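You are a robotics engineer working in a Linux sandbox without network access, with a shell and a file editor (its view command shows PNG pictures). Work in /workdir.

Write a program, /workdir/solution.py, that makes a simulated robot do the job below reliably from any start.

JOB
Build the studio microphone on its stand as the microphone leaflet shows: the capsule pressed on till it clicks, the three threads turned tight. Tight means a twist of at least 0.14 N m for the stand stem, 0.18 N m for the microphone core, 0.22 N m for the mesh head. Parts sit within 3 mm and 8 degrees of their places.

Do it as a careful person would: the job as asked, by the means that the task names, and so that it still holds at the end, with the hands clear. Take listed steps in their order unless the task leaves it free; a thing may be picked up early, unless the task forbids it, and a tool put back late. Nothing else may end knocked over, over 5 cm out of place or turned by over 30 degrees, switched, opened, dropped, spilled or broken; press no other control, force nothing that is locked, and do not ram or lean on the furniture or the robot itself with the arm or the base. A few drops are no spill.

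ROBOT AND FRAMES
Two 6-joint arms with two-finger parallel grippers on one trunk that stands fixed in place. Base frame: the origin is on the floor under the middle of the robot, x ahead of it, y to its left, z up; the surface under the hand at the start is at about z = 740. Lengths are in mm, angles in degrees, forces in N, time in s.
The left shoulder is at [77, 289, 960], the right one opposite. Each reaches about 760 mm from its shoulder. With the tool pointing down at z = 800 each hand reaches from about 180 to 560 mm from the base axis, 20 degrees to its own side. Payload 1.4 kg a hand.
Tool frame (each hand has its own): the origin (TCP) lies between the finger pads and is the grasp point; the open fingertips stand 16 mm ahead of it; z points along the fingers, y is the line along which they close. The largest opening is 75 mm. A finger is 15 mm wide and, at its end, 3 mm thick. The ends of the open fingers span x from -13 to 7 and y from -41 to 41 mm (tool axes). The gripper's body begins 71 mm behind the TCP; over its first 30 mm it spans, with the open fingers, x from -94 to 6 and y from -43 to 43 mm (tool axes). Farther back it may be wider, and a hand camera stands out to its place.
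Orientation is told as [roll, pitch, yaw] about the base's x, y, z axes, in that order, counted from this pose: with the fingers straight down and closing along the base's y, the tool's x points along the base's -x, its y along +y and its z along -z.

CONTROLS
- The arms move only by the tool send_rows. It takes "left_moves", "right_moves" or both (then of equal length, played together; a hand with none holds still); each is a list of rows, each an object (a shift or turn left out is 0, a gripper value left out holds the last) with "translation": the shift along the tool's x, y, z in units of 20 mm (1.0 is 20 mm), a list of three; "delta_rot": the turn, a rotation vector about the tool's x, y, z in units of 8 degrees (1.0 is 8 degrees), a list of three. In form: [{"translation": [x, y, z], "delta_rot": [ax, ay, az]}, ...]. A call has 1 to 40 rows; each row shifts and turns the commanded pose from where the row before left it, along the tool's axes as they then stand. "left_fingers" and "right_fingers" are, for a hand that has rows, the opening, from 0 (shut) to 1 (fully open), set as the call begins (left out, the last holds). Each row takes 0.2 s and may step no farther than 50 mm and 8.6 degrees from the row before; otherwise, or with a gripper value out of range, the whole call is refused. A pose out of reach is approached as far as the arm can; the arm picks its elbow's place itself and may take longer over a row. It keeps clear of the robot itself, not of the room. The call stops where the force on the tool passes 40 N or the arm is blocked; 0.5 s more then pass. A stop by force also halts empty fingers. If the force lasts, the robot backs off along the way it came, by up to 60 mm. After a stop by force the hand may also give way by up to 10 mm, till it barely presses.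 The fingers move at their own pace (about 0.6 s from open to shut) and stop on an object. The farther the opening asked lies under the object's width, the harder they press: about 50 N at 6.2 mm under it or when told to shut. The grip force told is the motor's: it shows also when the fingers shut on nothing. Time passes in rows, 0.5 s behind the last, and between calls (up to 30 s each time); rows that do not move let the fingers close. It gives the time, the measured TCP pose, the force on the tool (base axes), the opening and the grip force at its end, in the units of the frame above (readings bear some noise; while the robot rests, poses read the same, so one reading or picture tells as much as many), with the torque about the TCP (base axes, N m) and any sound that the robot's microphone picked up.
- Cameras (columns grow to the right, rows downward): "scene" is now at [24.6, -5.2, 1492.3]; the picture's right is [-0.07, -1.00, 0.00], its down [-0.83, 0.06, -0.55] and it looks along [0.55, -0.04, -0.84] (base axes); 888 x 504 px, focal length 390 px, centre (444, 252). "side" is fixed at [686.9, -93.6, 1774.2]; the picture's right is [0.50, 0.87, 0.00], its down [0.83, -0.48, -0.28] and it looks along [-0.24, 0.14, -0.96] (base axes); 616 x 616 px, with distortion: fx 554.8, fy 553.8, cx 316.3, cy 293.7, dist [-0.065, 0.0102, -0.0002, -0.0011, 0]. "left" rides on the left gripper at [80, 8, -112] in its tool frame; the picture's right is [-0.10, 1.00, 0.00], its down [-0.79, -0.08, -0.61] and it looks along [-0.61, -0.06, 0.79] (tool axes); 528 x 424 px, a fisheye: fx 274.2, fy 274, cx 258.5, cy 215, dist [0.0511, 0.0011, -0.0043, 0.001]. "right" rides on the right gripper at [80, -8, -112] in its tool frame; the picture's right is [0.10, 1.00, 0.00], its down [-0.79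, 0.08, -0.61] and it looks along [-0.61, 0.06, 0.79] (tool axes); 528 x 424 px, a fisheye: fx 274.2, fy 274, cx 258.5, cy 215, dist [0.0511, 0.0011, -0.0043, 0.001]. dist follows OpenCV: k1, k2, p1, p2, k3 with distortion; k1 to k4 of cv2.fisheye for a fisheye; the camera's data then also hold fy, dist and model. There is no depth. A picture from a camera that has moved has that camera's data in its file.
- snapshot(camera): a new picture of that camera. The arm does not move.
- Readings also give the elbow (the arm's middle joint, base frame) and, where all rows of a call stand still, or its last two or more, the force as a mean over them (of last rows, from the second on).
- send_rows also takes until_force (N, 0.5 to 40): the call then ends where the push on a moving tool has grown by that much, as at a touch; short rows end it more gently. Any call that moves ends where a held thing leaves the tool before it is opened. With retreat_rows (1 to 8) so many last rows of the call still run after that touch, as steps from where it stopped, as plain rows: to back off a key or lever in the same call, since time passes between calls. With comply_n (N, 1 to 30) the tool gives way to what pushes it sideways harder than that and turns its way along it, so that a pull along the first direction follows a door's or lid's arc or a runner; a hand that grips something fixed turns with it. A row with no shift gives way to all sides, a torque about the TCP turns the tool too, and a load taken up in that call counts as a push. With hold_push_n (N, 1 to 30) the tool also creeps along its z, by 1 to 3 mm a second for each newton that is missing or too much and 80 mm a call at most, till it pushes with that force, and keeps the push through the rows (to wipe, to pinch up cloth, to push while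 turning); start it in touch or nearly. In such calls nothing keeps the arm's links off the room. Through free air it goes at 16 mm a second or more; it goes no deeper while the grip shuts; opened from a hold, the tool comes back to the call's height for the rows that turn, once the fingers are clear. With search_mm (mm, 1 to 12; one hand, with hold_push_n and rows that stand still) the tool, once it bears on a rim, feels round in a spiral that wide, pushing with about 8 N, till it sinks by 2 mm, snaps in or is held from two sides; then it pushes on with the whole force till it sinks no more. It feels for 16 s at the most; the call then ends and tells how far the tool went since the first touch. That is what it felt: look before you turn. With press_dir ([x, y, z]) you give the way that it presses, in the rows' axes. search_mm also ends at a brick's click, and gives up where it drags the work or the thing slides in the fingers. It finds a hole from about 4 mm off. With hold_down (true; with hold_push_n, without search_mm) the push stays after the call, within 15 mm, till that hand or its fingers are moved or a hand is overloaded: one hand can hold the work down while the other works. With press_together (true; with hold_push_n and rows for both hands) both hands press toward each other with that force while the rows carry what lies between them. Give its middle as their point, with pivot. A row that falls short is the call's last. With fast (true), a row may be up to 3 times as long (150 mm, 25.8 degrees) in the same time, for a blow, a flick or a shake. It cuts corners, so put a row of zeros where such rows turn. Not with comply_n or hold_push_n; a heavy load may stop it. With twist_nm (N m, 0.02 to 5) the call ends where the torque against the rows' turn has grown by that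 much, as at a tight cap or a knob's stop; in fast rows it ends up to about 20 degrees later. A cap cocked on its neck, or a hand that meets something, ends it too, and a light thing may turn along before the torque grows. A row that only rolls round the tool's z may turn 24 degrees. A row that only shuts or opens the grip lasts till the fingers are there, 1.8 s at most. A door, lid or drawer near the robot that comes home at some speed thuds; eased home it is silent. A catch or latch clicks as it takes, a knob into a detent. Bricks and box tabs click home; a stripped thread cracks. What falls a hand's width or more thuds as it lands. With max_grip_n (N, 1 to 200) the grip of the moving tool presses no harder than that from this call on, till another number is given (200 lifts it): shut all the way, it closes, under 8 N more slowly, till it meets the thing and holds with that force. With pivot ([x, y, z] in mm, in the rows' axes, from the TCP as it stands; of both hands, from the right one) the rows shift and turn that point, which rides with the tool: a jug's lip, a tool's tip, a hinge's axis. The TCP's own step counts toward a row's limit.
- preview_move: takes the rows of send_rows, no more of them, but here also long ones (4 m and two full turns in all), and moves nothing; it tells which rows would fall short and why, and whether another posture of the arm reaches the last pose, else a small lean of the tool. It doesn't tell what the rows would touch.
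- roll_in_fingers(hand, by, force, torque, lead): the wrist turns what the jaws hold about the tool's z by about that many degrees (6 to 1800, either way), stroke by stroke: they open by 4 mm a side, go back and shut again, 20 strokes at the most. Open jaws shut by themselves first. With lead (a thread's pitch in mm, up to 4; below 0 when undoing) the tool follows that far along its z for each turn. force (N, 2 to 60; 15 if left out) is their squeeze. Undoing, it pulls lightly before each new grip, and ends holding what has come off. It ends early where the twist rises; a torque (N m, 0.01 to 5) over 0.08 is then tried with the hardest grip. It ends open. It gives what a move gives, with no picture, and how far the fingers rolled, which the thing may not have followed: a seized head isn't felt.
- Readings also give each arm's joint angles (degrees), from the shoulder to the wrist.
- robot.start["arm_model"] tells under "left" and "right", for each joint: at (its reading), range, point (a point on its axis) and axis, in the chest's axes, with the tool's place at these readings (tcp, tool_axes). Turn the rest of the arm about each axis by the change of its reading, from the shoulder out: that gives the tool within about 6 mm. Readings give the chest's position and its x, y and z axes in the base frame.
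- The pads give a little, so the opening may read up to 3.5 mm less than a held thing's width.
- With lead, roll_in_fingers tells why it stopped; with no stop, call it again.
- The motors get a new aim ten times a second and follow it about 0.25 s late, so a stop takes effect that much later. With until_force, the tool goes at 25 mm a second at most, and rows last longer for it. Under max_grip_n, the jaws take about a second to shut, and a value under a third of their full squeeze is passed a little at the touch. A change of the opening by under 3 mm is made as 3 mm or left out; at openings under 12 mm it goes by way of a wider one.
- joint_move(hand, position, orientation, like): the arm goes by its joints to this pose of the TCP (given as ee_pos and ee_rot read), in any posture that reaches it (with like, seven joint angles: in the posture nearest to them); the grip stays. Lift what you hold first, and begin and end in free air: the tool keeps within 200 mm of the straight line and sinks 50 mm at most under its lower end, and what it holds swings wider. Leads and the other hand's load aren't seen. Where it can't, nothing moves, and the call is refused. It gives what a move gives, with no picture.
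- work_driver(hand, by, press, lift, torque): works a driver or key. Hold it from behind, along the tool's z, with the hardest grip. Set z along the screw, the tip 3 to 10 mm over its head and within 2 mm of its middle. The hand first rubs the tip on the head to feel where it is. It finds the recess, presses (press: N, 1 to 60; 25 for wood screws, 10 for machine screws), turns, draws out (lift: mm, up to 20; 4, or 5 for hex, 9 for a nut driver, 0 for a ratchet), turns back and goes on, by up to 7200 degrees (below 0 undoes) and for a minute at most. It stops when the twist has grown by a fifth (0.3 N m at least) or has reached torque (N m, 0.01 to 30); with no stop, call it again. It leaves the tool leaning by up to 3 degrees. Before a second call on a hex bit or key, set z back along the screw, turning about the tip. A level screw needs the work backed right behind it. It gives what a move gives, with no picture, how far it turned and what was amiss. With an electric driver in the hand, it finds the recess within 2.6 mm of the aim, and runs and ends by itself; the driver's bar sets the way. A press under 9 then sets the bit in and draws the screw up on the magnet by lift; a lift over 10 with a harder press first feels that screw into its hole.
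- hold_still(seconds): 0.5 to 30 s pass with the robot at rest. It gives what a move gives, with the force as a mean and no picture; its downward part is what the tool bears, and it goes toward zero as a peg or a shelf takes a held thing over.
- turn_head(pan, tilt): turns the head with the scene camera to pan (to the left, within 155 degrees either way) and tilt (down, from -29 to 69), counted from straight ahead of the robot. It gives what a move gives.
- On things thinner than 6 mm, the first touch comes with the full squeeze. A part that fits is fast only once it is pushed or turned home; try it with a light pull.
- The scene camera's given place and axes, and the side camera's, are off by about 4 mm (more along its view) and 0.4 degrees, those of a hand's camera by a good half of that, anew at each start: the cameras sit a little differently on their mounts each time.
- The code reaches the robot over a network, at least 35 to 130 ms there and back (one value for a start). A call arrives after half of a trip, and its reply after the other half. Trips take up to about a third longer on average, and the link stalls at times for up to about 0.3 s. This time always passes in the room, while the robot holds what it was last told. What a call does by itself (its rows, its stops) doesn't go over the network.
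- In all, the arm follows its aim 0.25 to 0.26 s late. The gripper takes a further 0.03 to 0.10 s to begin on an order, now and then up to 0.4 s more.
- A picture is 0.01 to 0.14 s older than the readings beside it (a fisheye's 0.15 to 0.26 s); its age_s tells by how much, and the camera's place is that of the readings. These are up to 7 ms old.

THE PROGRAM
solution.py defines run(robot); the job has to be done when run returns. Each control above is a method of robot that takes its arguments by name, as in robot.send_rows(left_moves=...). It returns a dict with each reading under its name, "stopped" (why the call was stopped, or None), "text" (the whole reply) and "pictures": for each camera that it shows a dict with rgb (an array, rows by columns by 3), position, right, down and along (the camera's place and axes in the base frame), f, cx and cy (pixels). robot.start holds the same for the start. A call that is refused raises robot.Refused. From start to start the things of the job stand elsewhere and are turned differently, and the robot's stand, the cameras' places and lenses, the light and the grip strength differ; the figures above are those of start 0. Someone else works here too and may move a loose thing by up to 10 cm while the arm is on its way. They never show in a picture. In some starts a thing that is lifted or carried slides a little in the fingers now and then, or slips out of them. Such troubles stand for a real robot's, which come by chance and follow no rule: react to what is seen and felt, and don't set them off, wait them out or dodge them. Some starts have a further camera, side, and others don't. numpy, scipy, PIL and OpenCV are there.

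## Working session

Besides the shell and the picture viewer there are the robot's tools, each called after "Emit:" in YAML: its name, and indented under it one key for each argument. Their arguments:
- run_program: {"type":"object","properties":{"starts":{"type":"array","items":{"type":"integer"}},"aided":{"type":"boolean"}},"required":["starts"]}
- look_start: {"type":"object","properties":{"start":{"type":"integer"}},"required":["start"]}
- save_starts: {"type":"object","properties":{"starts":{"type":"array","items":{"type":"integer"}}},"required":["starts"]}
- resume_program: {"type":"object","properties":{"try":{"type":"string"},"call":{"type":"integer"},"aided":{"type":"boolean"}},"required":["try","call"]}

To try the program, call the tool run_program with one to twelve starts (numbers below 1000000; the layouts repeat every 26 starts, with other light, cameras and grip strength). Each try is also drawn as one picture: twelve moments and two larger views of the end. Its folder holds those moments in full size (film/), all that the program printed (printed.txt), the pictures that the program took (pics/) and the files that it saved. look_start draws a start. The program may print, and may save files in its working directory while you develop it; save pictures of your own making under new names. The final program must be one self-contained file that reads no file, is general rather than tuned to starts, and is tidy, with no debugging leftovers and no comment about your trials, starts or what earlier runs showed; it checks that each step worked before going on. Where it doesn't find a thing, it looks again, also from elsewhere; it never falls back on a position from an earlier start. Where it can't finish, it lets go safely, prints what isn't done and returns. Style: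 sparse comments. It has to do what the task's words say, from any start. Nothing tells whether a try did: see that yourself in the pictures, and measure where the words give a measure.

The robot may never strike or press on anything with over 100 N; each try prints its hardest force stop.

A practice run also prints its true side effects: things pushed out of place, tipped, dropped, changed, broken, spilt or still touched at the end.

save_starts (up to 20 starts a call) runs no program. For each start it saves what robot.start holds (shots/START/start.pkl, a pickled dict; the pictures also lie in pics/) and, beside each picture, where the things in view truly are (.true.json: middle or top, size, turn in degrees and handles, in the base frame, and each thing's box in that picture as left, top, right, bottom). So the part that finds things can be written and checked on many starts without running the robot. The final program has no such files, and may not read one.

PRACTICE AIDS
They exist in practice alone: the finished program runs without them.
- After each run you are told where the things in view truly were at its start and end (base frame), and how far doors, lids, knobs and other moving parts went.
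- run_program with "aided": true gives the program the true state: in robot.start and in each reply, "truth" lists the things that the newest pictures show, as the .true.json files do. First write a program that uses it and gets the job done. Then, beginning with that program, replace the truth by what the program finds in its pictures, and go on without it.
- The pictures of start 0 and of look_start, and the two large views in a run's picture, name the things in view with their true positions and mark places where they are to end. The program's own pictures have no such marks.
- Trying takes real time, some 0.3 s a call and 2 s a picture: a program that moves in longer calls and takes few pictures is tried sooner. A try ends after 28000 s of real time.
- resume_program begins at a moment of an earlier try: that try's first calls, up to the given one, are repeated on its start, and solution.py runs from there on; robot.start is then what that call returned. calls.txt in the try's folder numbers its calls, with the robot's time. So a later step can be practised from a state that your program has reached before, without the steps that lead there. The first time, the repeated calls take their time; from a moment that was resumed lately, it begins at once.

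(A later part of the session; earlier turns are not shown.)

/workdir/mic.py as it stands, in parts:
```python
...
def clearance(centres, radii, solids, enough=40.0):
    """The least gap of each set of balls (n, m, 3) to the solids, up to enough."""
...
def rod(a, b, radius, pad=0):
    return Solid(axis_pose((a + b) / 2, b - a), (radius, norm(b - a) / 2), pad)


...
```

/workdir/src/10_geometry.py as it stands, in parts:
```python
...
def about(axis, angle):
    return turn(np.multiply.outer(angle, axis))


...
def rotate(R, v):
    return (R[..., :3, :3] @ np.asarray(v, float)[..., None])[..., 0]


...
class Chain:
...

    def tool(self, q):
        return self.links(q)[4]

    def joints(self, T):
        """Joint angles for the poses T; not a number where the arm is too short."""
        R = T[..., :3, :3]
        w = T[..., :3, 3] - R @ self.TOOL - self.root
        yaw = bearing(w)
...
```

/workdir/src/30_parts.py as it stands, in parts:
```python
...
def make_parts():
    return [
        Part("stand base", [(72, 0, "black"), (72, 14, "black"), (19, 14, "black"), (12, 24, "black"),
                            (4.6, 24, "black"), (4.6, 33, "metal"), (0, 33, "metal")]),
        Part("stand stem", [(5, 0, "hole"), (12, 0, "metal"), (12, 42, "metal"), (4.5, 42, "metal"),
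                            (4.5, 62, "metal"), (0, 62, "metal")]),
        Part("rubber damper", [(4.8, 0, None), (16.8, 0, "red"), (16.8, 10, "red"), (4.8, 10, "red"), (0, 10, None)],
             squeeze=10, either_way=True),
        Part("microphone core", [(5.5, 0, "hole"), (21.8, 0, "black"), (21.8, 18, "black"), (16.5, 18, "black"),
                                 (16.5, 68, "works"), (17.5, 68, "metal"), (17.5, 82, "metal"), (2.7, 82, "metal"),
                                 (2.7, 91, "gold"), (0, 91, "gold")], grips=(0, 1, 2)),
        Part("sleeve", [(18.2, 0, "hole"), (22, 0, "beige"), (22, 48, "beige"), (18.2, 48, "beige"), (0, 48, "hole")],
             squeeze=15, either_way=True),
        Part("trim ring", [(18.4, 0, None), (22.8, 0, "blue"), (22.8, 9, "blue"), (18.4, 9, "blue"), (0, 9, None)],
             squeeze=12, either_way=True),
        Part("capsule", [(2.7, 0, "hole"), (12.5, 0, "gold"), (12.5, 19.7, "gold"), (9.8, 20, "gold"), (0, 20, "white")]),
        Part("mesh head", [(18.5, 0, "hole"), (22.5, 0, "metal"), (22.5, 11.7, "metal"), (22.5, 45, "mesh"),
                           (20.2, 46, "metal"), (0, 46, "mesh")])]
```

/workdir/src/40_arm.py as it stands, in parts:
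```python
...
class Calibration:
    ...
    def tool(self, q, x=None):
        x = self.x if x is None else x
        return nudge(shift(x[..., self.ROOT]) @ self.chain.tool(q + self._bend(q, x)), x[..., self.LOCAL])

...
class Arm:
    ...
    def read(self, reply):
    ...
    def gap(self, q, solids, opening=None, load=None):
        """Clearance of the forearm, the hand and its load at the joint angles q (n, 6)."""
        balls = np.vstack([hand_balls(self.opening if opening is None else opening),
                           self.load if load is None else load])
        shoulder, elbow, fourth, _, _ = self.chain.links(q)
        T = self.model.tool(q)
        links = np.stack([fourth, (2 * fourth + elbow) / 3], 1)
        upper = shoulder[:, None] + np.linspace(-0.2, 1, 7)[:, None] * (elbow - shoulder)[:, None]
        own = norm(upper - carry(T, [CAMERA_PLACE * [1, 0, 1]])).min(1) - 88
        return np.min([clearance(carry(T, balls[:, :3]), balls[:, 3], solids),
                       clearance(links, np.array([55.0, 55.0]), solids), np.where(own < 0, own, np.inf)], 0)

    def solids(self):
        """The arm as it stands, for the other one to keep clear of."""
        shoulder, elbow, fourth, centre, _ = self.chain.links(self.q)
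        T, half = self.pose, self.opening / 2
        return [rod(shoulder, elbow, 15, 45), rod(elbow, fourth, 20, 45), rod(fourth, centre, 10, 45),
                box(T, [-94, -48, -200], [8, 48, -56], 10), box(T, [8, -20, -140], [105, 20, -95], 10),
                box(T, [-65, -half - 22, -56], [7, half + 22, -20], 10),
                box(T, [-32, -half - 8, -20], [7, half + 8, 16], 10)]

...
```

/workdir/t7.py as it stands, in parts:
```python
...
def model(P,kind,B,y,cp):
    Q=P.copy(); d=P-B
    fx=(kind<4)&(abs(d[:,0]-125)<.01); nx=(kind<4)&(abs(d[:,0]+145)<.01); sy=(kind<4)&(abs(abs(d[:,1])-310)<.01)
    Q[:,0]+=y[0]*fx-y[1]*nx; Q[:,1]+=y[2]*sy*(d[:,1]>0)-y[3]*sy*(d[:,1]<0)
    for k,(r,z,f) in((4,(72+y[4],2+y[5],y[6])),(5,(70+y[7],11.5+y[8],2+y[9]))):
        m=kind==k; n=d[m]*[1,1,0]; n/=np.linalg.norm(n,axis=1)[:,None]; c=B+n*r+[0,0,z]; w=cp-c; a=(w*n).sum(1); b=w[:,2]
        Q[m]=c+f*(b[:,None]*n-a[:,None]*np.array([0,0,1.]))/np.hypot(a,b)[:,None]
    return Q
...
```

```bash
cd /workdir; cat src/50_grasp.py src/60_bench.py
```

```text
# ---------------------------------------------------------------- choosing grips

# The part's pose in the tool's frame, the width between the pads, and what the grip's weakness costs.
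Grip = namedtuple("Grip", "H width cost")
Move = namedtuple("Move", "arm grip spin target")
SPINS = np.arange(0, 360, 10.0)
MARGIN = 6.0
REGRIP_COST = 1.5


def grips_of(part):
    """Grips across the part's walls; the part leans in the plane of the pads."""
    grips = []
    for band, lean in itertools.product(part.grips, np.arange(-130, 131, 10.0)):
        R = about(Y, 180 + lean)
        inward, up = -R[:, 0], R[:, 2]
        wall = np.arange(band.low + 0.5, band.high)
        corner = np.array([PAD_FRONT if lean >= 0 else -8, 0, 16])
        wider = [solid for solid in part.solids(0, pose()) if solid.half[0] > band.radius]
        hand, fingers = hand_balls(2 * band.radius + 2 * MARGIN), hand_balls(2 * band.radius)
        found = []
        for low, offset in itertools.product(np.arange(band.low - 14, band.high, 2.0), np.arange(-12, 13, 2.0)):
            H = pose(R, corner + offset * inward - low * up)
            line = H[:3, 3] + wall[:, None] * up + np.outer([-1.5, 0, 1.5], inward)[:, None]
            touch = ((line[..., 0] > -9) & (line[..., 0] < 6.5) & (line[..., 2] > -12) & (line[..., 2] < 15.5)).sum(1).min()
            lever = abs(low + 8 - part.height / 2) * part.radius / 2000
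            found.append((low, offset, H, 3 * max(0, 1 - touch / 18) ** 2 + lever if touch >= 4 else np.inf))
        for _, group in itertools.groupby(found, lambda grip: (grip[0] + 4) // 6 if part.height > 15 else grip[0]):
            _, _, H, cost = min(group, key=lambda grip: grip[3] + 0.02 * abs(grip[1]))
            back = inverse(H)[None]
            if (np.isfinite(cost) and clearance(carry(back, hand[:, :3]), hand[:, 3], part.solids(0, pose()))[0] > 2
                    and clearance(carry(back, fingers[:, :3]), fingers[:, 3], wider)[0] > 0.5):
                grips.append(Grip(H, 2 * band.radius, cost))
    return grips


def tool_for(T, spin, H):
    return T @ pose(about(Z, spin)) @ inverse(H)


def tool_like(T, H, old):
    """The tool pose that has the part at T in the grip H and closes most nearly as old does."""
    return tool_for(T, bearing(old[:3, 1] @ T[:3, :3]) - bearing(Y @ H[:3, :3]), H)


def lifted(T, height):
    """Tool poses raised within the plane of the pads."""
    closing = T[..., :3, 1]
    return shift(height * unit(Z - closing[..., 2:] * closing)) @ T


def posture_cost(arm, T, solids, floors, opening, rise):
    """How awkward it is to have the tool at the poses T (n, 4, 4) and to rise from there."""
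    cost = np.full(len(T), np.inf)
    balls = hand_balls(opening)
    at = np.flatnonzero((T[:, 2, :3] @ balls[:, :3].T - balls[:, 3]).min(1) + T[:, 2, 3] > TABLE_Z)
    at = at[arm.chain.room(arm.chain.joints(T[at])) > -5]
    q = arm.model.joints(T[at])
    room = np.minimum(arm.chain.room(q), arm.chain.room(arm.model.joints(lifted(T[at], rise))))
    at, q, room = at[room > 2], q[room > 2], room[room > 2]
    low = clearance(carry(T[at], balls[:, :3]), balls[:, 3], floors)
    at, q, room, low = (values[low > 0.6] for values in (at, q, room, low))
    gap = arm.gap(q, solids, opening, np.zeros((0, 4)))
    cost[at] = np.where(gap > 0.5, 2 * np.maximum(0, 1 - room / 15) ** 2 + 2 * np.maximum(0, 1 - gap / 12) ** 2
                        + 0.7 * np.maximum(0, 1 - low / 4) + 2 * T[at, 2, 1] ** 2
                        + (q[:, 4] / 110) ** 2 + (q[:, 5] / 200) ** 2, np.inf)
    return cost


def reach_costs(arm, poses, grips, solids, floors, rise=30):
    """The cost for each pose of the part, each grip and each spin about the part's axis."""
    costs = np.empty((len(poses), len(grips), len(SPINS)))
    widths = np.array([grip.width for grip in grips])
    for width in np.unique(widths):
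        H = np.array([grip.H for grip in grips if grip.width == width])
        T = poses[:, None, None] @ tool_for(pose(), SPINS, H[:, None])
        costs[:, widths == width] = posture_cost(arm, T.reshape(-1, 4, 4), solids, floors, width + 2 * MARGIN,
                                                 rise).reshape(T.shape[:3])
    return costs


def strokes(costs, limit=3.5):
    """For each spin, through how many degrees the hand can turn clockwise from there."""
    free, left = costs < limit, np.zeros(costs.shape)
    for _ in SPINS:
        left = np.where(free & np.roll(free, 1, -1), np.roll(left, 1, -1) + SPINS[1], 0)
    return left


def resting_places(part, board, solids, arms):
    """Poses, upright and lying, at free spots of the board within easy reach."""
    size = np.hypot(part.radius, part.height / 2)
    x, y = grid(*[np.arange(size + 8 - half, half - size - 7, 10.0) for half in BOARD_HALF])
    spots = carry(board, np.c_[x, y, 0 * x + 12])
    free = clearance(spots[:, None], np.zeros(1), solids, size + 45) - size
    cost = np.min([np.abs(norm(spots[:, :2] - arm.chain.root[:2]) - 330) for arm in arms], 0) / 4 - free
    cost[free < 12] = np.inf
    poses = []
    while np.isfinite(cost.min()) and len(poses) < 8:
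        spot = spots[cost.argmin()]
        cost[norm(spots - spot) < 75] = np.inf
        axes = np.vstack([Z, heading(np.arange(0, 360, 45.0))]) if part.height > 15 else Z[None]
        poses.append(part.rest(part.around(spot, axes), board))
    return np.vstack(poses) if poses else np.zeros((0, 4, 4))


def plan_move(part, grips, arms, finish, board, solids, shunned=()):
    """The next move of the part: straight to its place (target None), or to a resting place for a better grip.

    finish gives, for each arm and grip, the cost of putting the part in its place.
    """
    weak = np.array([grip.cost for grip in grips])
    start = np.array([reach_costs(arm, part.pose[None], grips, solids, floors(board))[0] for arm in arms])
    spins = SPINS[start.argmin(-1)]
    start = start.min(-1) + weak + 1.0 * np.array([[sum(move.arm is arm and angle_between(move.grip.H[:3, 2], grip.H[:3, 2]) < 15
                                                for move in shunned) for grip in grips] for arm in arms])
    total, targets = (start + finish)[None], [None]
    if total.min() > 2 * REGRIP_COST:
        places = resting_places(part, board, solids, arms)
        there = np.stack([reach_costs(arm, places, grips, solids, floors(board)).min(-1) for arm in arms], 1)
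        left = (there + weak + finish).min((1, 2)) + REGRIP_COST
        for _ in range(2):
            onward = np.minimum(finish, (there + left[:, None, None]).min(0, initial=np.inf))
            left = (there + weak + onward).min((1, 2)) + REGRIP_COST
        total, targets = np.vstack([total, start + there + left[:, None, None]]), targets + list(places)
    if not np.isfinite(total.min()):
        raise Trouble("no grip on the %s leads to its place" % part.name)
    target, arm, grip = np.unravel_index(total.argmin(), total.shape)
    return Move(arms[arm], grips[grip], spins[arm, grip], targets[target]), total.min()


# ---------------------------------------------------------------- the bench

PARK = {"left": [280, 450, 1000], "right": [280, -450, 1000]}


class Bench:
    """The two arms and what is known of the things before them."""

    def __init__(self, robot):
        self.robot = robot
        self.arms = [Arm(robot, side) for side in PARK]
        self.base, *self.parts = make_parts()
        self.board, self.shield = None, None
        self.base_doubt = 1.5

    def other(self, arm):
        return self.arms[arm is self.arms[0]]

    def solids(self, *without):
        """Everything on the table but the given parts."""
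        found = furniture(self.board) + [box(self.base.pose, [-65, -14, 0], [-39, 14, 28], 0)]
        found += [box(self.shield, [-3, -8, 0], [3, 8, 130], 3), Solid(self.shield @ pose(about(Y, 90), [0, 0, 163]), (38, 5), 4)]
        for part in [self.base] + self.parts:
            if part.pose is not None and part not in without:
                found += part.solids(0)
        return found

    def obstacles(self, arm, *without):
        return floors(self.board) + self.solids(*without) + self.other(arm).solids()

    def look(self, arm):
        """A picture from the hand, which also trims the arm's calibration and the base's place."""
        view = arm.snapshot()
        if arm.opening > 20 and not len(arm.load):
            arm.model.learn_mount(view, arm.opening)
        view.T = arm.pose @ arm.model.mount()
        for piece in hand_pieces(arm.opening):
            view.shade(view.covered, carry(arm.pose, piece), 2)
        found = arm.model.learn_place(view, arm.q, self.board, self.base.pose[:3, 3], self.base_doubt)
        view.placed = found is not None
        if view.placed and found[2] > 15:
            self.base.pose = shift([*found[0], 0]) @ self.base.pose
            self.base_doubt = max(0.5, found[1])
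        return view

    def park(self, arm):
        goal = arm.chain.joints(pose(TOOL_DOWN, PARK[arm.side]))
        if np.abs(arm.q - goal).max() > 3:
            arm.travel(goal, self.obstacles(arm))
            arm.go_by_joints(PARK[arm.side])

    def hover(self, arm, T, height, opening=None):
        """Travels to where the way in to the tool pose T begins."""
        solids = self.obstacles(arm)
        if opening is not None and abs(opening - arm.opening) > 3:
            arm.fingers(opening)
        arm.travel(arm.way_out(T, height, solids)[-1], solids)

    def rise(self, arm, height=45):
        arm.follow(arm.way_out(arm.pose, height, self.obstacles(arm)), 0.5)

    def descend(self, arm, T, height=45):
        """Goes the way in to the tool pose T, with a halt to trim the aim."""
        way = arm.way_out(T, height, self.obstacles(arm))[::-1]
        if len(way) > 5:
            arm.follow(way[:-3], 0.6)
            arm.settle(arm.model.tool(way[-4]), 1.0, 2)
        arm.follow(way[-3:] + arm.command - arm.q, 0.4)
        arm.settle(T, 0.8, 3)

    def close_on(self, arm, part, T, width):
        """Goes in to the tool pose T and grips the part. Gives the part's pose in the tool's frame."""
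        self.descend(arm, T)
        H = inverse(arm.pose) @ part.pose
        arm.grip(part.squeeze)
        if not -4.5 < arm.opening - width < 2.5:
            raise Trouble("the grip on the %s failed" % part.name)
        return axis_pose(H[:3, 3] * [1, 0, 1], H[:3, 2] * [1, 0, 1])
```

```bash
cd /workdir; cat src/37_sight.py; cat dev.py xs.py x_stem.py solution.py build.py
```

```text
# ---------------------------------------------------------------- finding parts

# Where parts may lie, in the board's frame.
AREA_LOW, AREA_HIGH = np.array([-183.0, -340]), np.array([330.0, 630])
Find = namedtuple("Find", "part pose score colour edges seen halo")


def hidden(points, eye, solids):
    """Which points the solids hide from the eye."""
    steps = np.r_[1, 2.5, 5, 8, np.arange(12, 60, 6), np.arange(60, 300, 8)]
    rays = points[:, None] + np.minimum(steps, norm(eye - points)[:, None])[..., None] * unit(eye - points)[:, None]
    return clearance(rays, np.zeros(len(steps)), [solid._replace(pad=0) for solid in solids], 0.0) < -0.3


def line_median(top, valid, axis):
    """Medians of the valid cells in long runs along one axis of a top view."""
    values = np.moveaxis(np.where(valid[..., None], top, np.inf), axis, -1)
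    values = np.pad(values, [(0, 0), (0, 0), (48, 48)], constant_values=np.inf)
    runs = np.sort(np.lib.stride_tricks.sliding_window_view(values, 97, -1)[..., ::4], -1)
    middle = np.take_along_axis(runs, np.isfinite(runs).sum(-1, keepdims=True) // 2 % 25, -1)[..., 0]
    return np.moveaxis(np.nan_to_num(middle, posinf=9), -1, axis)


def log_density(offsets, spread):
    return -(2.5 * np.log1p((offsets / spread) ** 2 / 4) + np.log(spread)).sum(-1)


def weigh_looks(view, board, fixtures):
    """Notes in the view, for each pixel and look, how much likelier that look is than the bare table or board."""
    white = board_colour(view, board)
    view.odds = np.zeros(view.green.shape + (len(LOOKS),), np.float32)
    if white is None:
        return
    log = view.log - white.astype(np.float32)
    colour = np.dstack([log[..., 0] - log[..., 1], log[..., 2] - log[..., 1], log.mean(-1)])
    raw = np.log(view.rgb.mean(-1) + 14)
    grain = cv2.medianBlur(cv2.GaussianBlur(np.abs(raw - cv2.medianBlur(raw, 5)), (0, 0), 1.2), 3)
    uv = view.pixel_grid()
    top, low = (carry(inverse(board), view.ground(uv, z))[..., :2] for z in (BOARD_Z, TABLE_Z))
    blur = 1.5 + 1.5 * norm(view.eye - board[:3, 3]) / view.focal[0]
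    green = (np.abs(top) < BOARD_HALF - blur).all(-1)
    table = ((np.abs(top) > BOARD_HALF + blur).any(-1) & (np.abs(low) > BOARD_HALF + blur).any(-1)
             & ((low > AREA_LOW) & (low < AREA_HIGH)).all(-1))
    known = np.zeros_like(view.covered)
    for solid in fixtures:
        view.shade(known, corners(solid), 1)
    free = view.inside(uv, 1) & (known == 0) & (green | table)
    if not free.any():
        return
    x, y = np.meshgrid(*[np.arange(a, b, 3) for a, b in zip(AREA_LOW, AREA_HIGH)], indexing="ij")
    cells = view.pixels(carry(board, np.stack([x, y, 0 * x + TABLE_Z - BOARD_Z], -1)))
    plan, valid = sample(colour, cells), view.inside(cells, 1) & (sample(np.float32(free & table), cells) == 1)
    at = (low[free] - AREA_LOW)[:, ::-1] / 3
    seen = np.c_[colour[free], np.maximum(0, grain[free] - np.median(grain[free]))]
    ground = -np.inf
    for axis in (0, 1):
        usual = sample(np.ascontiguousarray(line_median(plan, valid, axis)), at) * table[free, None]
        offsets = seen - np.pad(usual, [(0, 0), (0, 1)])
        dark, glare = np.clip(-offsets[:, 2:3], 0, 1.3), np.clip(offsets[:, 2:3], 0, 0.6)
        spread = np.array([0.03, 0.04, 0.09, 0.02])
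        other = log_density(offsets + dark * [0, 0, 1, 0] - glare * [-0.15, 0.25, 1, 0],
                            spread + dark * [0.03, 0.06, 0, 0.02] + glare * [0.1, 0.15, 0, 0])
        ground = np.maximum(ground, np.maximum(log_density(offsets, spread), other - 2.2 - (dark + glare)[:, 0]))
    for k, (mean, spread) in enumerate(LOOKS.values()):
        own = log_density(seen - mean, np.array(spread))
        view.odds[free, k] = np.clip(own - np.maximum(ground, 2), -3, 4)


def colour_score(view, part, poses, keep=slice(None)):
    """The evidence of the colours for each pose, and the area that faces the camera, both in mm2."""
    points, normals, looks = (values[keep] for values in part.skin)
    sight = unit(carry(inverse(poses), view.eye[None]) - points)
    area = np.maximum(dot(sight, normals), 0)
    uv = np.round(view.pixels(carry(poses, points))).astype(int)
    rows, columns = np.clip(uv[..., 1], 0, view.odds.shape[0] - 1), np.clip(uv[..., 0], 0, view.odds.shape[1] - 1)
    return (view.odds[rows, columns, looks] * area).sum(-1), area.sum(-1)


def edge_score(view, part, T, solids):
    """A function that tells how well the picture's edges follow the outline at poses near T, and its length."""
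    eye = carry(inverse(T), view.eye[None])[0]
    scale = view.focal[0] / norm(eye)
    points, tangents, lengths = part.outline(eye, max(1.5, 2.5 / scale, part.radius / 10))
    world = carry(T, points)
    uv = view.pixels(world)
    along = (view.pixels(world + 0.1 * rotate(T, tangents)) - uv) / 0.1
    seen = view.inside(uv, 3) & ~hidden(world, view.eye, solids + part.solids(0, T))
    points, weights, along = points[seen], (lengths * norm(along) / scale)[seen], unit(along[seen])

    def score(poses):
        if not len(points):
            return np.zeros(len(poses))
        uv = view.pixels(carry(poses, points))
        gx, gy = (sample(slope, uv) for slope in view.slopes)
        across = norm(gx * along[:, 1:] - gy * along[:, :1])
        stray = norm(gx * along[:, :1] + gy * along[:, 1:])
        return np.sqrt(np.maximum(across - stray, 0) + 0.004) @ weights

    return score, weights.sum() + 1e-6


def climb(score_near, place, spread, rounds=9, count=120):
    """Finds the best pose by drawing ever closer samples. place turns parameters into poses."""
    draw = np.random.default_rng(0)
    x, shape = np.zeros(len(spread)), np.diag(np.square(spread, dtype=float))
    for k in range(rounds):
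        if k % 3 == 0:
            score = score_near(place(x[None])[0])
        trials = np.vstack([x, draw.multivariate_normal(x, shape, count)])
        best = trials[np.argsort(-score(place(trials), trials))[:count // 8]]
        weights = np.linspace(2, 0.2, len(best))
        shape = 0.25 * shape + 0.75 * np.einsum("n,ni,nj->ij", weights, best - x, best - x) / weights.sum()
        x = weights @ best / weights.sum()
    return place(x[None])[0]


def likeness(views, part, T, solids):
    """A function that scores poses near T in all views, and the outline length and area that show."""
    terms = []
    for view in views:
        points = carry(T, part.skin[0])
        keep = view.inside(view.pixels(points), 1) & ~hidden(points, view.eye, solids)
        area = colour_score(view, part, T[None], keep)[1][0]
        terms.append((view, keep, area) + edge_score(view, part, T, solids))

    def parts_of(poses):
        return (sum(colour_score(view, part, poses, keep)[0] for view, keep, _, _, _ in terms),
                sum(edges(poses) - PLAIN_EDGE * length for _, _, _, edges, length in terms))

    return parts_of, sum(term[2] for term in terms) + 1e-6, sum(term[4] for term in terms)


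PLAIN_EDGE, EDGE_WEIGHT = 0.2, 70


def surroundings(view, part, T):
    """The share of a band round the part's outline that is not bare ground."""
    inner, outer = np.zeros_like(view.covered), np.zeros_like(view.covered)
    scale = view.focal[0] / norm(T[:3, 3] - view.eye)
    for solid in part.solids(0, T):
        view.shade(inner, corners(solid), int(1 + 2 * scale))
        view.shade(outer, corners(solid), int(2 + 7 * scale))
    return (view.odds[outer > inner].max(-1, initial=0) > 1).sum() / max(1, (outer > inner).sum())


def fit_resting(views, part, T, board, solids, reach, rounds=9, count=96):
    """The part's resting pose near T that suits the views best."""
    def score_near(T):
        parts_of = likeness(views, part, T, solids)[0]
        return lambda poses, _: np.array([1, EDGE_WEIGHT]) @ parts_of(poses)

    middle, axis = part.middle(T), T[:3, 2]
    inside = (BOARD_HALF - np.abs(carry(inverse(board), middle[None])[0, :2])).min()
    leaning = abs(inside) < np.hypot(part.radius, part.height / 2)
    upright = abs(axis[2]) > 0.7
    if upright and not leaning:
        axis, turns = Z * np.sign(axis[2]), [0, 0]
    elif upright:
        turns = [2.5 * reach, 2.5 * reach]
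    else:
        turns = [3 * reach, 2.5 * reach if leaning else 1.5]
    pivots = np.array([X, Y] if upright else [Z, unit(np.cross(Z, axis))])

    def place(x):
        return part.rest(part.around(middle + x[:, :2] @ [X, Y], rotate(turn(x[:, 2:] @ pivots), axis)), board)

    T = climb(score_near, place, [reach, reach] + turns, rounds, count)
    parts_of, area, length = likeness(views, part, T, solids)
    colour, edges = np.ravel(parts_of(T[None]))
    whole = sum(colour_score(view, part, T[None])[1][0] for view in views)
    halo = np.mean([surroundings(view, part, T) for view in views])
    return Find(part, T, colour + EDGE_WEIGHT * edges - 2 * halo * area, colour / area, edges / length, area / whole, halo)


def propose(view, part, board, solids, count):
    """Rough poses at which the colours suit the part."""
    step = max(5, part.radius / 2.5)
    x, y = grid(*[np.arange(a, b, step) for a, b in zip(AREA_LOW, AREA_HIGH)])
    floor = np.where((np.abs(np.c_[x, y]) < BOARD_HALF).all(1), BOARD_Z, TABLE_Z)
    places = carry(board, np.c_[x, y, floor - BOARD_Z + min(part.radius, part.height / 2)])
    out = np.vstack([np.zeros(3), heading(np.arange(0, 360, 45.0)) * 0.8 * part.radius])
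    own = cv2.GaussianBlur(view.odds[..., np.unique(part.skin[2])].max(-1), (0, 0), 1.0)
    merit = np.maximum(sample(own, view.pixels(places[:, None] + out)), -0.5).mean(1)
    merit[(clearance(places[:, None], np.zeros(1), solids) < 2) | ~view.inside(view.pixels(places))] = 0
    best = np.argsort(-merit)[:min(400, (merit > 0.1).sum())]
    if not len(best):
        return []
    ways = heading(np.arange(0, 180 if part.either_way else 360, 22.5))
    axes = np.vstack([Z, -Z, ways] if part.height > part.radius else [Z, Z + 0.7 * ways[::2], Z - 0.7 * ways[::2]])
    poses = part.around(places[best, None], axes[None])
    poses[..., 2, 3] += (floor[best, None] - part.lowest(poses)) * (part.height > part.radius)
    poses = poses.reshape(-1, 4, 4)
    scores = colour_score(view, part, poses, slice(None, None, 3))[0]
    found = []
    while len(found) < count and scores.max() > 0:
        T = poses[scores.argmax()]
        apart = norm(part.middle(poses) - part.middle(T)) / (part.radius + part.height / 2)
        alike = np.abs(poses[:, :3, 2] @ T[:3, 2]) if part.either_way else poses[:, :3, 2] @ T[:3, 2]
        scores[apart < 1] *= np.where(alike[apart < 1] > 0.5, 0, 0.7)
        found.append(T)
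    return found


def overlap(a, b):
    return clearance(carry(a.pose, a.part.hull)[None], np.zeros(1), b.part.solids(0, b.pose))[0] < -3


def search(view, parts, board, solids):
    """Where the parts show in the view; each place goes to the part that explains it best."""
    finds = []
    for part in parts:
        starts = propose(view, part, board, solids[2:], 7 if part.height > part.radius else 2)
        if part.pose is not None and view.inside(view.pixels(part.middle()[None]))[0]:
            starts.append(part.pose)
        rough = [fit_resting([view], part, T, board, solids, 4, 6, 64) for T in starts]
        finds += [fit_resting([view], part, find.pose, board, solids, 1.5, 6, 64)
                  for find in sorted(rough, key=lambda find: -find.score)[:3]]
    chosen = []
    for find in sorted(finds, key=lambda find: -find.score):
        if not any(find.part is other.part or overlap(find, other) or overlap(other, find) for other in chosen):
            chosen.append(find)
    return chosen
import sys,pickle
sys.path.insert(0,'/workdir')
from mic import *
np.set_printoptions(precision=1,suppress=True,linewidth=200)
def truth(r):
    t=r.get('truth') or []
    if isinstance(t,dict): t=t['things']
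    return {x['name']:x for x in t}
def tshow(r,*names):
    t=truth(r)
    return ' '.join('%s %s y%s t%s'%(n,x['centre'],x['yaw'],x['tilt']) for k,x in t.items() for n in names if n in k)
class Spy:
    def __init__(s,robot): s.r=robot; s.start=robot.start; s.Refused=robot.Refused; s.last={}; s.n=0; s.tr=dict(truth(robot.start))
    def __getattr__(s,n):
        f=getattr(s.r,n)
        def g(**k):
            o=f(**k)
            s.n+=1
            if n=='snapshot': s.last=o; s.tr.update(truth(o))
            return o
        return g
NAMES={'stand base':'microphone stand base','stand stem':'stand stem','rubber damper':'rubber damper','microphone core':'microphone core','sleeve':'microphone sleeve','trim ring':'trim ring','capsule':'microphone capsule','mesh head':'mesh head'}
def begin(robot):
    robot.joint_move(hand='right',position=PARK['right'],orientation=[0,0,0])
    r=robot.joint_move(hand='left',position=PARK['left'],orientation=[0,0,0])
    r=robot.turn_head(pan=0,tilt=58)
    pic=robot.snapshot(camera='scene')['pictures']['scene']
    board=find_board(View(pic))
    arms={}
    for h in('left','right'):
        a=Arm(robot,h); a.read(r); a.command=a.chain.joints(pose(TOOL_DOWN,PARK[h])); arms[h]=a
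    return board,arms,pic
SEAT={'stand stem':24,'rubber damper':66,'microphone core':76,'sleeve':94,'trim ring':142,'capsule':158,'mesh head':151}
def truth_pose(part,t,sign=1,board=None):
    ax=about(Z,t['yaw']+90*sign)@about(Y,t['tilt'])@Z
    if board is not None and 5<t['tilt']<55:
        d=np.array(t['centre'][:2])-board[:2,3]; k=(BOARD_HALF-np.abs(d)).argmin()
        ax=np.sin(np.radians(t['tilt']))*np.eye(3)[k]*np.sign(d[k])+np.cos(np.radians(t['tilt']))*Z
    return part.around(np.array(t['centre'],float),ax)

def checkpoint(b,name,**extra):
    r=b.robot; b.robot=None
    for a in b.arms: a.robot=None
    pickle.dump((b,r.n,extra),open(name+'.pkl','wb')); print('CHECKPOINT',name,'call',r.n)
    b.robot=r
    for a in b.arms: a.robot=r
def restore(robot,f,keep=False):
    b,n,extra=pickle.load(open('/workdir/runs/'+f+'.pkl','rb')); r=Spy(robot); r.n=n; b.robot=r
    for a in b.arms:
        a.robot=r; a.read(robot.start)
        if np.abs(a.q-a.chain.joints(pose(TOOL_DOWN,PARK[a.side]))).max()<4: a.go_by_joints(PARK[a.side])
        elif not keep: a.command=a.q.copy()
    return b,extra
def tbench(robot):
    robot=Spy(robot); b=Bench(robot)
    for a in b.arms[::-1]:
        r=robot.joint_move(hand=a.side,position=PARK[a.side],orientation=[0,0,0]); a.read(r); a.command=a.chain.joints(pose(TOOL_DOWN,PARK[a.side]))
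    robot.turn_head(pan=0,tilt=58); robot.snapshot(camera='scene'); tr=robot.tr
    b.board=shift(np.round(np.array(tr['pop shield']['centre'])+[-72,240,0],-1)*[1,1,0]+[0,0,752])
    b.base.pose=b.board@shift([10,0,0]); b.shield=b.board@shift([72,-240,0])
    for p in b.parts: p.pose=truth_pose(p,tr[NAMES[p.name]],1,b.board)
    return b
def tlocate(b,p,v):
    t=b.robot.tr[NAMES[p.name]]; F=[]
    weigh_looks(v,b.board,[])
    for sg in (1,-1):
        F.append(fit_resting([v],p,truth_pose(p,t,sg,b.board),b.board,b.solids(p),0.7))
    f=max(F,key=lambda f:f.score); p.pose=f.pose
    print('  locate',p.name,'err',p.middle()-t['centre'],'axis',p.pose[:3,2].round(2).tolist(),[round(f.score) for f in F])
def tpick(b,p,finish):
    grips=grips_of(p); b.robot.tr.setdefault(NAMES[p.name],dict(centre=p.middle(),yaw=0,tilt=0))
    a=min(b.arms,key=lambda a:norm(a.chain.root-p.middle()))
    b.park(b.other(a))
    q=a.vantage(p.middle(),220,b.obstacles(a),b.solids(p))[0]
    if q is not None:
        a.travel(q,b.obstacles(a),opening=60); tlocate(b,p,b.look(a))
    m,c=plan_move(p,grips,b.arms,finish(grips),b.board,b.solids(p)); a=m.arm
    print('  plan',p.name,a.side,'lean %.0f'%lean_of(m.grip.H),m.grip.H[:3,3],'w',m.grip.width,'cost %.1f'%c,None if m.target is None else m.target[:3,2:].T)
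    b.park(b.other(a))
    T=tool_for(p.pose,m.spin,m.grip.H)
    b.hover(a,T,45,opening=m.grip.width+2*MARGIN); tlocate(b,p,b.look(a))
    T=tool_like(p.pose,m.grip.H,T)
    H=b.close_on(a,p,T,m.grip.width); print('  gripped',a.opening,a.reply[a.side+'_gripper_force'],'miss',step_between(T,a.pose))
    a.load=np.c_[carry(H,p.balls()[:,:3]),p.balls()[:,3]]; p.pose=None
    b.rise(a,40)
    return m,H
def lean_of(H): return np.degrees(np.arctan2(-H[0,2],-H[2,2]))
from dev import *
LOG=[]
_run=Arm.run
def run_(self,commands,opening=None,**o):
    c0,q0=self.command.copy(),self.q.copy(); ok=_run(self,commands,opening,**o)
    LOG.append((self.side,c0,np.array(commands),q0,self.q.copy(),len(self.load),getattr(self,'touch',False)))
    x=[(k,v) for k,v in self.reply.items() if 'sound' in k or 'hear' in k or (k=='stopped' and v) or 'reach' in k]
    if x: print('   !!',x)
    return ok
Arm.run=run_
_gbj=Arm.go_by_joints
def gbj(self,p):
    l=self.command-self.q
    if np.abs(l).max()>.7: print('   LEAD at park',self.side,l)
    _gbj(self,p)
Arm.go_by_joints=gbj
def calib(b):
    for a in b.arms:
        for y,d in((np.sign(a.chain.root[1])*170,400),(0,300)):
            a.travel(a.vantage(b.board[:3,3]+[0,y,0],d,b.obstacles(a),b.solids(b.base))[0],b.obstacles(a)); b.look(a)
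        b.park(a)
def fetch(b,p,goal,entry,stroke=False):
    def cost(a,grips):
        c=reach_costs(a,goal[None],grips,b.solids(p),floors(b.board),entry+6)[0]
        return c+(1.5*np.maximum(0,1-strokes(c)/120) if stroke else 0)
    def finish(grips):
        return np.array([cost(a,grips).min(-1) for a in b.arms])+np.array([3*(not 0<=lean_of(g.H)<65) for g in grips])
    while 1:
        m,H=tpick(b,p,finish); a=m.arm; g=Grip(H,m.grip.width,0)
        if m.target is None: return a,g,tool_for(goal,SPINS[cost(a,[g])[0].argmin()],H)
        T=tool_for(m.target,SPINS[reach_costs(a,m.target[None],[g],b.solids(p),floors(b.board))[0,0].argmin()],H)
        b.hover(a,T,40); b.look(a); b.descend(a,lifted(T,-.5),40)
        a.fingers(g.width+12); a.load=np.zeros((0,4)); p.pose=m.target; b.rise(a,45)
def helper(b,a,point):
    o=b.other(a); q,c=o.vantage(point,170,b.obstacles(o),b.solids(b.base,*[p for p in b.parts if p.fitted])+a.solids(),a.pose[:3,3]+rotate(a.pose,CAMERA_PLACE),25)
    o.travel(q,b.obstacles(o),opening=70); b.look(o); return o
def show(b,a,p,H,tag,pic=False):
    P=a.pose@H; s='%s bottom %s tilt %s Mz %.2f w %.1f'%(tag,P[:3,3]-b.base.pose[:3,3],np.degrees(P[:2,2]),a.effort[5],a.opening)
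    if pic:
        b.robot.snapshot(camera=b.other(a).side); t=b.robot.tr[NAMES[p.name]]; s+=' TRUE %s y%s t%s'%(np.array(t['centre'])-b.base.pose[:3,3]-[0,0,p.height/2],t['yaw'],t['tilt'])
    print(s)
def push(a,T,F,speed=.3):
    q=a.model.joints(T); a.follow([q+a.lean(q,[0,0,-F])],speed)
def arrive(b,a,p,g,T,entry):
    b.hover(a,lifted(T,entry+5),20); b.look(a); a.line(lifted(T,entry+5),.5); a.settle(lifted(T,entry+5),1,2)
    helper(b,a,(T@g.H)[:3,3]+[0,0,entry]); b.look(a); a.settle(lifted(T,entry+4),.5,4); show(b,a,p,g.H,'hover',True)
def lower(b,a,p,g,T,entry,end):
    a.touch=True
    for h in list(np.arange(entry-4,end,-8))+[end]:
        a.line(lifted(T,h),.3); show(b,a,p,g.H,'  h%d'%h)
    z=(a.pose@g.H)[2,3]-(T@g.H)[2,3]
    push(a,lifted(T,z-1),4); show(b,a,p,g.H,'  4N',True)
def letgo(b,a,p,g,goal):
    a.follow([a.q],.3); a.fingers(g.width+12); a.touch=False; a.load=np.zeros((0,4)); p.pose=goal; p.fitted=True; b.rise(a,50); show(b,a,p,g.H,'released',True)
def screw(b,a,p,g,goal,F,n=14,target=.35):
    H=g.H; P=goal@shift([0,0,4]); now=bearing((a.pose@H)[:3,0]); total=0
    c=reach_costs(a,P[None],[g],b.solids(p)+b.other(a).solids(),floors(b.board),0)[0,0]; L=strokes(c); k=L.argmax(); end=SPINS[k]-L[k]; print('stroke',L[k])
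    for i in range(n):
        a.grip(F); a.touch=True; span=(now-end+20)%360-20; z=(a.pose@H)[2,3]-goal[2,3]
        Q=a.model.joints(tool_for(goal@shift([0,0,z-.5]),now-np.linspace(0,span,30),H))
        a.follow([q+a.lean(q,[0,0,-3]) for q in Q],.8); total+=span; show(b,a,p,H,'  turned %d'%total,True); M=-a.effort[5]
        a.follow([Q[-1]]); a.fingers(g.width+12); a.touch=False
        if M>target: break
        a.follow(a.model.joints(tool_for(P,end+np.arange(0,L[k]+1,5),H))); now=SPINS[k]; a.settle(tool_for(P,now,H),1,1)
    a.load=np.zeros((0,4)); p.pose=goal; p.fitted=True; b.rise(a,50)
def savelog(): pickle.dump(LOG,open('moves.pkl','wb'))
import sys
sys.path.insert(0,'/workdir')
from dev import *
def run(robot):
    b=tbench(robot); p=b.parts[0]
    for a in b.arms:
        for y,d in((np.sign(a.chain.root[1])*170,400),(0,300)):
            a.travel(a.vantage(b.board[:3,3]+[0,y,0],d,b.obstacles(a),b.solids(b.base))[0],b.obstacles(a)); b.look(a)
        b.park(a)
    print('base',b.base.pose[:3,3])
    goal=b.base.pose@shift([0,0,24])
    def finish(grips):
        c=np.array([reach_costs(a,goal[None],grips,b.solids(p),floors(b.board))[0][0] for a in b.arms])
        return c+np.array([4*(not 10<lean_of(g.H)<55) for g in grips])
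    while 1:
        m,H=tpick(b,p,finish); a=m.arm
        if m.target is None: break
        g=Grip(H,m.grip.width,0); c,s=reach_costs(a,m.target[None],[g],b.solids(p),floors(b.board))
        T=tool_for(m.target,s[0,0],H); b.hover(a,T,40); b.look(a); a.line(lifted(T,8),.5); a.settle(lifted(T,8),1,2); a.line(lifted(T,-1.5),.3); a.settle(lifted(T,-1),1,1)
        print('put',step_between(T,a.pose)); a.fingers(g.width+12); a.load=np.zeros((0,4)); p.pose=m.target; b.rise(a,45)
    g=Grip(H,m.grip.width,0); c,s=reach_costs(a,goal[None],[g],b.solids(p),floors(b.board))
    T=tool_for(goal,s[0,0],H); b.hover(a,T,30); b.look(a); a.line(lifted(T,17),.5); a.settle(lifted(T,17))
    o=b.other(a); o.travel(o.vantage(goal[:3,3]+[0,0,20],170,b.obstacles(o),b.solids(b.base)+a.solids(),a.pose[:3,3]+rotate(a.pose,CAMERA_PLACE),25)[0],b.obstacles(o)); b.look(o); b.look(a)
    print(tshow(b.robot.last,'stem'),'belief',p.middle(a.pose@H),a.q)
    checkpoint(b,'hover',H=H,T=T,side=a.side)
import sys
sys.path.insert(0,'/workdir')
from xs import *
def run(robot):
    b,e=restore(robot,'024_start6/damper')
    np.set_printoptions(precision=1)
    try:
        p=b.parts[2]; goal=b.base.pose@shift([0,0,74]); a,g,T=fetch(b,p,goal,10,True); arrive(b,a,p,g,T,10); lower(b,a,p,g,T,10,2)
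        if (a.pose@g.H)[2,3]-goal[2,3]>8: return
        checkpoint(b,'core_on',g=g,side=a.side); screw(b,a,p,g,goal,18,target=.25); b.park(b.other(a)); b.park(a); checkpoint(b,'core')
    finally: savelog()
import glob,sys
s=''.join(open(f).read() for f in sorted(glob.glob('/workdir/src/*.py')))
open('/workdir/mic.py','w').write(s)
if len(sys.argv)>1: open('/workdir/solution.py','w').write(s)
```

```bash
cd /workdir; ls runs | tail -8; ls runs/025_start6 runs/025_start6/pics | head -50; cat mont.py; cat t18.py data.py; cat t20.py
```

```text
018_start6
019_start6
020_start6
021_start6
022_start6
023_start6
024_start6
025_start6
runs/025_start6:
calls.txt
film
film.png
moves.pkl
pics
printed.txt
solution.py

runs/025_start6/pics:
325_left.json
325_left.png
328_left.json
328_left.png
339_left.json
339_left.png
352_right.json
352_right.png
356_right.json
356_right.png
import cv2,numpy as np,glob,sys,os
def mont(files,out,cols=3,sc=1.2,flip=True,crop=None):
    ims=[]
    for f in files:
        im=cv2.imread(f)
        if flip and ('left' in f or 'right' in f): im=im[::-1,::-1]
        if crop: im=im[crop[1]:crop[3],crop[0]:crop[2]]
        im=cv2.resize(im,None,fx=sc,fy=sc,interpolation=cv2.INTER_CUBIC)
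        cv2.putText(im,os.path.basename(f)[:-4],(4,14),0,.5,(0,255,255),1); ims.append(im)
    h=max(i.shape[0] for i in ims); w=max(i.shape[1] for i in ims)
    ims=[np.pad(i,((0,h-i.shape[0]),(0,w-i.shape[1]),(0,0))) for i in ims]
    while len(ims)%cols: ims.append(np.zeros_like(ims[0]))
    cv2.imwrite(out,np.vstack([np.hstack(ims[i:i+cols]) for i in range(0,len(ims),cols)]))
def zoom(items,out,cols=3,size=600,gain=1.0):
    ims=[]
    for f,(x,y,w) in items:
        im=cv2.imread(f)
        if 'left' in f or 'right' in f: im=im[::-1,::-1]
        im=cv2.getRectSubPix(np.ascontiguousarray(im),(w,w),(x,y))
        im=cv2.resize(im,(size,size),interpolation=cv2.INTER_CUBIC)
        im=(255*(im/255.)**(1/gain)).astype(np.uint8)
        cv2.putText(im,os.path.basename(f)[:-4],(4,14),0,.5,(0,255,255),1); ims.append(im)
    while len(ims)%cols: ims.append(np.zeros_like(ims[0]))
    cv2.imwrite(out,np.vstack([np.hstack(ims[i:i+cols]) for i in range(0,len(ims),cols)]))
from data import *
import time,sys
D=load(); fits=pickle.load(open('fits.pkl','rb'))
def prep(d,l,parts):
    v=view(l); board=d['board']
    if l['cam']=='scene': v=View(l['pic']); find_board(v)
    else:
        for pc in hand_pieces(l['opening']): v.shade(v.covered,carry(l['tool'],pc),2)
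    fx=parts[0].solids(0,board@shift([10,0,0]))+[box(board,[-54,-14,0],[-32,14,30],0),box(board,[68,-249,0],[76,-231,130],0),Solid(board@pose(about(Y,90),[72,-240,163]),(38,5),0)]+furniture(board)[2:4]
    weigh_looks(v,board,fx)
    return v,furniture(board)+fx
if __name__=='__main__':
  ims=[]
  for s,k in eval(sys.argv[1]):
    d=[d for d in D if d['s']==s][0]; l=d['log'][k]; parts=make_parts(); t=time.time()
    v,sol=prep(d,l,parts); t1=time.time()
    F=search(v,parts[1:],d['board'],sol); print(s,k,'%.1f %.1f'%(t1-t,time.time()-t1))
    im=v.rgb[...,::-1].astype(np.uint8).copy(); o=np.clip(v.odds.max(-1)*32+100,0,255).astype(np.uint8)[...,None].repeat(3,-1)
    for f in F:
        c=np.array(l['truth'][NAMES[f.part.name]]['centre'])+d['off']; e=norm(f.part.middle(f.pose)-c)
        print('  %-16s err %5.1f tilt %3.0f/%3d score %5.0f col %.2f edge %.2f seen %.2f halo %.2f'%(f.part.name,e,angle_between(f.pose[:3,2],Z),l['truth'][NAMES[f.part.name]]['tilt'],f.score,f.colour,f.edges,f.seen,f.halo))
        for u in v.pixels(carry(f.pose,f.part.outline(carry(inverse(f.pose),v.eye[None])[0],5)[0])): cv2.circle(im,tuple(u.round().astype(int)),0,(255,0,255) if e<8 else (0,255,255),-1)
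    if l['cam']=='scene': im,o=im[40:464,180:708],o[40:464,180:708]
    else: im,o=im[::-1,::-1],o[::-1,::-1]
    ims+=[im,o]
  sheet(ims,'pics/a.png',4)
from dev import *
import glob
def load():
    out=[]
    for f in sorted(glob.glob('/workdir/runs/01[23]_start*/log.pkl')):
        d=pickle.load(open(f,'rb')); d['s']=int(f.split('start')[1].split('/')[0]); out.append(d)
    return out
def view(l):
    v=View(l['pic']); v.T=l['T'].copy(); return v
def crop(v,c,mm,size=300,draw=None):
    """virtual pinhole looking at c, up = world z"""
    z=unit(c-v.eye); x=unit(np.cross(z,Z)); y=np.cross(z,x)
    g=(np.arange(size)-size/2+.5)*mm/size
    P=c+g[None,:,None]*x+g[:,None,None]*y
    uv=v.pixels(P).astype(np.float32)
    im=cv2.remap(v.rgb,uv,None,cv2.INTER_CUBIC).clip(0,255)
    im=(255*(im/255)**.8)[...,::-1].astype(np.uint8).copy()
    def px(p):
        d=p-v.eye; p=v.eye+d*(norm(c-v.eye)/dot(d,z))[...,None]
        return np.stack([dot(p-c,x),dot(p-c,y)],-1)*size/mm+size/2-.5
    return im,px
def sheet(ims,out,cols):
    ims=list(ims)
    while len(ims)%cols: ims.append(np.zeros_like(ims[0]))
    cv2.imwrite(out,np.vstack([np.hstack(ims[i:i+cols]) for i in range(0,len(ims),cols)]))
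from dev import *
import json,glob,time
class R: pass
order=['stand stem','rubber damper','microphone core','sleeve','trim ring','capsule','mesh head']
G={p.name:grips_of(p) for p in make_parts()[1:]}; print({k:len(v) for k,v in G.items()})
for s in eval(sys.argv[1]):
    r=R(); r.start=pickle.load(open('shots/%d/start.pkl'%s,'rb')); tr={}
    for f in glob.glob('shots/%d/pics/*.true.json'%s): tr.update({t['name']:t for t in json.load(open(f))['things']})
    board=shift(np.round(np.array(tr['pop shield']['centre'])+[-72,240,0],-1)*[1,1,0]+[0,0,752])
    arms=[Arm(r,h) for h in('left','right')]
    parts={p.name:p for p in make_parts()}; base=board@shift([10,0,0]); parts['stand base'].pose=base
    for n in order: parts[n].pose=truth_pose(parts[n],tr[NAMES[n]])
    print('== start',s,base[:2,3])
    for n in order:
        p=parts[n]; goal=base@shift([0,0,SEAT[n]]); t=time.time()
        sol=furniture(board)+[box(board,[62,-282,120],[82,-198,204],5),box(board,[66,-250,0],[78,-230,120],5),box(base,[-65,-14,0],[-39,14,28],0)]+[x for o in parts.values() if o is not p for x in o.solids(0)]
        fin=np.array([reach_costs(a,goal[None],G[n],sol,floors(board),80 if n=='sleeve' else 30)[0][0] for a in arms])
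        txt=''
        for sg in ((1,-1) if tr[NAMES[n]]['tilt']>10 else (1,)):
            p.pose=truth_pose(p,tr[NAMES[n]],sg); txt+=' |'
            for k in range(4):
                try: m,c=plan_move(p,G[n],arms,fin,board,sol)
                except Trouble as e: txt+=' NONE'; break
                lean=np.degrees(np.arctan2(-m.grip.H[0,2],-m.grip.H[2,2]))
                txt+=' %s a%.0f w%.0f c%.1f'%(m.arm.side[0],lean,m.grip.width,c)
                if m.target is None: break
                txt+=' >%s(%.0f,%.0f)'%('U' if m.target[2,2]>.9 else 'L',*m.target[:2,3]); p.pose=m.target
        print('  %-16s %.0fs'%(n,time.time()-t),txt,flush=True); p.pose=goal
```

```bash
cd /workdir; python3 - <<'E'
import re
f='src/10_geometry.py'; s=open(f).read()
s=s.replace('''    def tool(self, q):
        return self.links(q)[4]
''','''    def tool(self, q):
        return self.links(q)[4]

    def motor(self, q):
        """The far end of the motor that stands out from the wrist centre."""
        return self.links(q)[3] + rotate(about(Z, q[..., 0]) @ about(Y, q[..., 1:4].sum(-1)), [72, 0, 3])
''')
open(f,'w').write(s)
f='src/40_arm.py'; s=open(f).read()
s=s.replace('''        shoulder, elbow, fourth, _, _ = self.chain.links(q)
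        T = self.model.tool(q)
        links = np.stack([fourth, (2 * fourth + elbow) / 3], 1)
''','''        shoulder, elbow, fourth, centre, _ = self.chain.links(q)
        T, motor = self.model.tool(q), self.chain.motor(q)
        links = np.stack([fourth, (2 * fourth + elbow) / 3, (centre + 2 * motor) / 3, motor], 1)
''')
s=s.replace("clearance(links, np.array([55.0, 55.0]), solids)","clearance(links, np.array([55.0, 55, 44, 44]), solids)")
s=s.replace("rod(fourth, centre, 10, 45),\n","rod(fourth, centre, 10, 45),\n                rod(centre, self.chain.motor(self.q), 5, 45),\n")
open(f,'w').write(s)
f='src/30_parts.py'; s=open(f).read()
s=s.replace('''(12, 24, "black"),
                            (4.6, 24, "black")''','''(12, 22, "black"),
                            (4.6, 22, "black")''')
open(f,'w').write(s)
E
python3 build.py; cat runs/025_start6/printed.txt; cat t21.py
```

```text
   LEAD at park right [ 0.5 -0.5  1.3 -0.7 -0.3 -0.7]
  locate microphone core err [ 2.4  1.  -0. ] axis [0.98, 0.03, -0.21] [-297, 4168]
  plan microphone core left lean 120 [ 34.9   0.  -11.7] w 33.0 cost 2.3 [[  0.7  -0.7   0. ]
 [311.3 -99.4 773.8]]
  locate microphone core err [1.1 0.7 0.7] axis [0.99, 0.12, -0.07] [-1234, 7131]
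  gripped 35.2 28.0 miss [-2.1  0.9 -1.3  0.1  0.1  0.2]
   LEAD at park left [ 0.1 -0.8  0.4  0.1 -0.3 -0.1]
  locate microphone core err [-1.  -0.8  0.6] axis [0.73, -0.68, -0.09] [10363, -3335]
  plan microphone core right lean 60 [ 6.3  0.  13.3] w 43.6 cost 0.9 None
  locate microphone core err [-2.3 -0.7  3.5] axis [-0.65, 0.76, 0.04] [948, 1238]
Traceback (most recent call last):
  File "solution.py", line 8, in run
    p=b.parts[2]; goal=b.base.pose@shift([0,0,74]); a,g,T=fetch(b,p,goal,10,True); arrive(b,a,p,g,T,10); lower(b,a,p,g,T,10,2)
                                                          ~~~~~^^^^^^^^^^^^^^^^^^
  File "/workdir/xs.py", line 29, in fetch
    m,H=tpick(b,p,finish); a=m.arm; g=Grip(H,m.grip.width,0)
        ~~~~~^^^^^^^^^^^^
  File "/workdir/dev.py", line 83, in tpick
    H=b.close_on(a,p,T,m.grip.width); print('  gripped',a.opening,a.reply[a.side+'_gripper_force'],'miss',step_between(T,a.pose))
  File "/workdir/mic.py", line 1363, in close_on
    self.descend(arm, T)
    ~~~~~~~~~~~~^^^^^^^^
  File "/workdir/mic.py", line 1354, in descend
    way = arm.way_out(T, height, self.obstacles(arm))[::-1]
          ~~~~~~~~~~~^^^^^^^^^^^^^^^^^^^^^^^^^^^^^^^^
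  File "/workdir/mic.py", line 1132, in way_out
    raise Trouble("a pose is out of reach")
mic.Trouble: a pose is out of reach
from data import *
class R: pass
ims=[]
for s,cam in ((0,'scene'),(0,'side'),(10,'scene'),(10,'side')):
    r=R(); r.start=pickle.load(open('shots/%d/start.pkl'%s,'rb')); v=View(r.start['pictures'][cam])
    for h in ('left','right'):
        a=Arm(r,h); sh,el,fo,ce,T=a.chain.links(a.q); im,px=crop(v,ce,420,420)
        B=a.balls(a.q[None],75,np.zeros((0,4))) if hasattr(a,'balls') else None
        if B is None:
            hb=hand_balls(75); C=np.vstack([carry(T,hb[:,:3]),fo,(2*fo+el)/3]); Rr=np.r_[hb[:,3],55,55]
        else: C,Rr=B[0][0],B[1]
        for c,rad in zip(C,Rr):
            if rad>15: cv2.circle(im,tuple(px(c[None])[0].round().astype(int)),int(rad*norm(ce-v.eye)/norm(c-v.eye)),(0,255,255),1)
        for c in (fo,ce,el): cv2.circle(im,tuple(px(c[None])[0].round().astype(int)),3,(255,0,255),-1)
        ims.append((255*(im/255.)**.7).astype(np.uint8))
sheet(ims,'pics/a.png',4)
```

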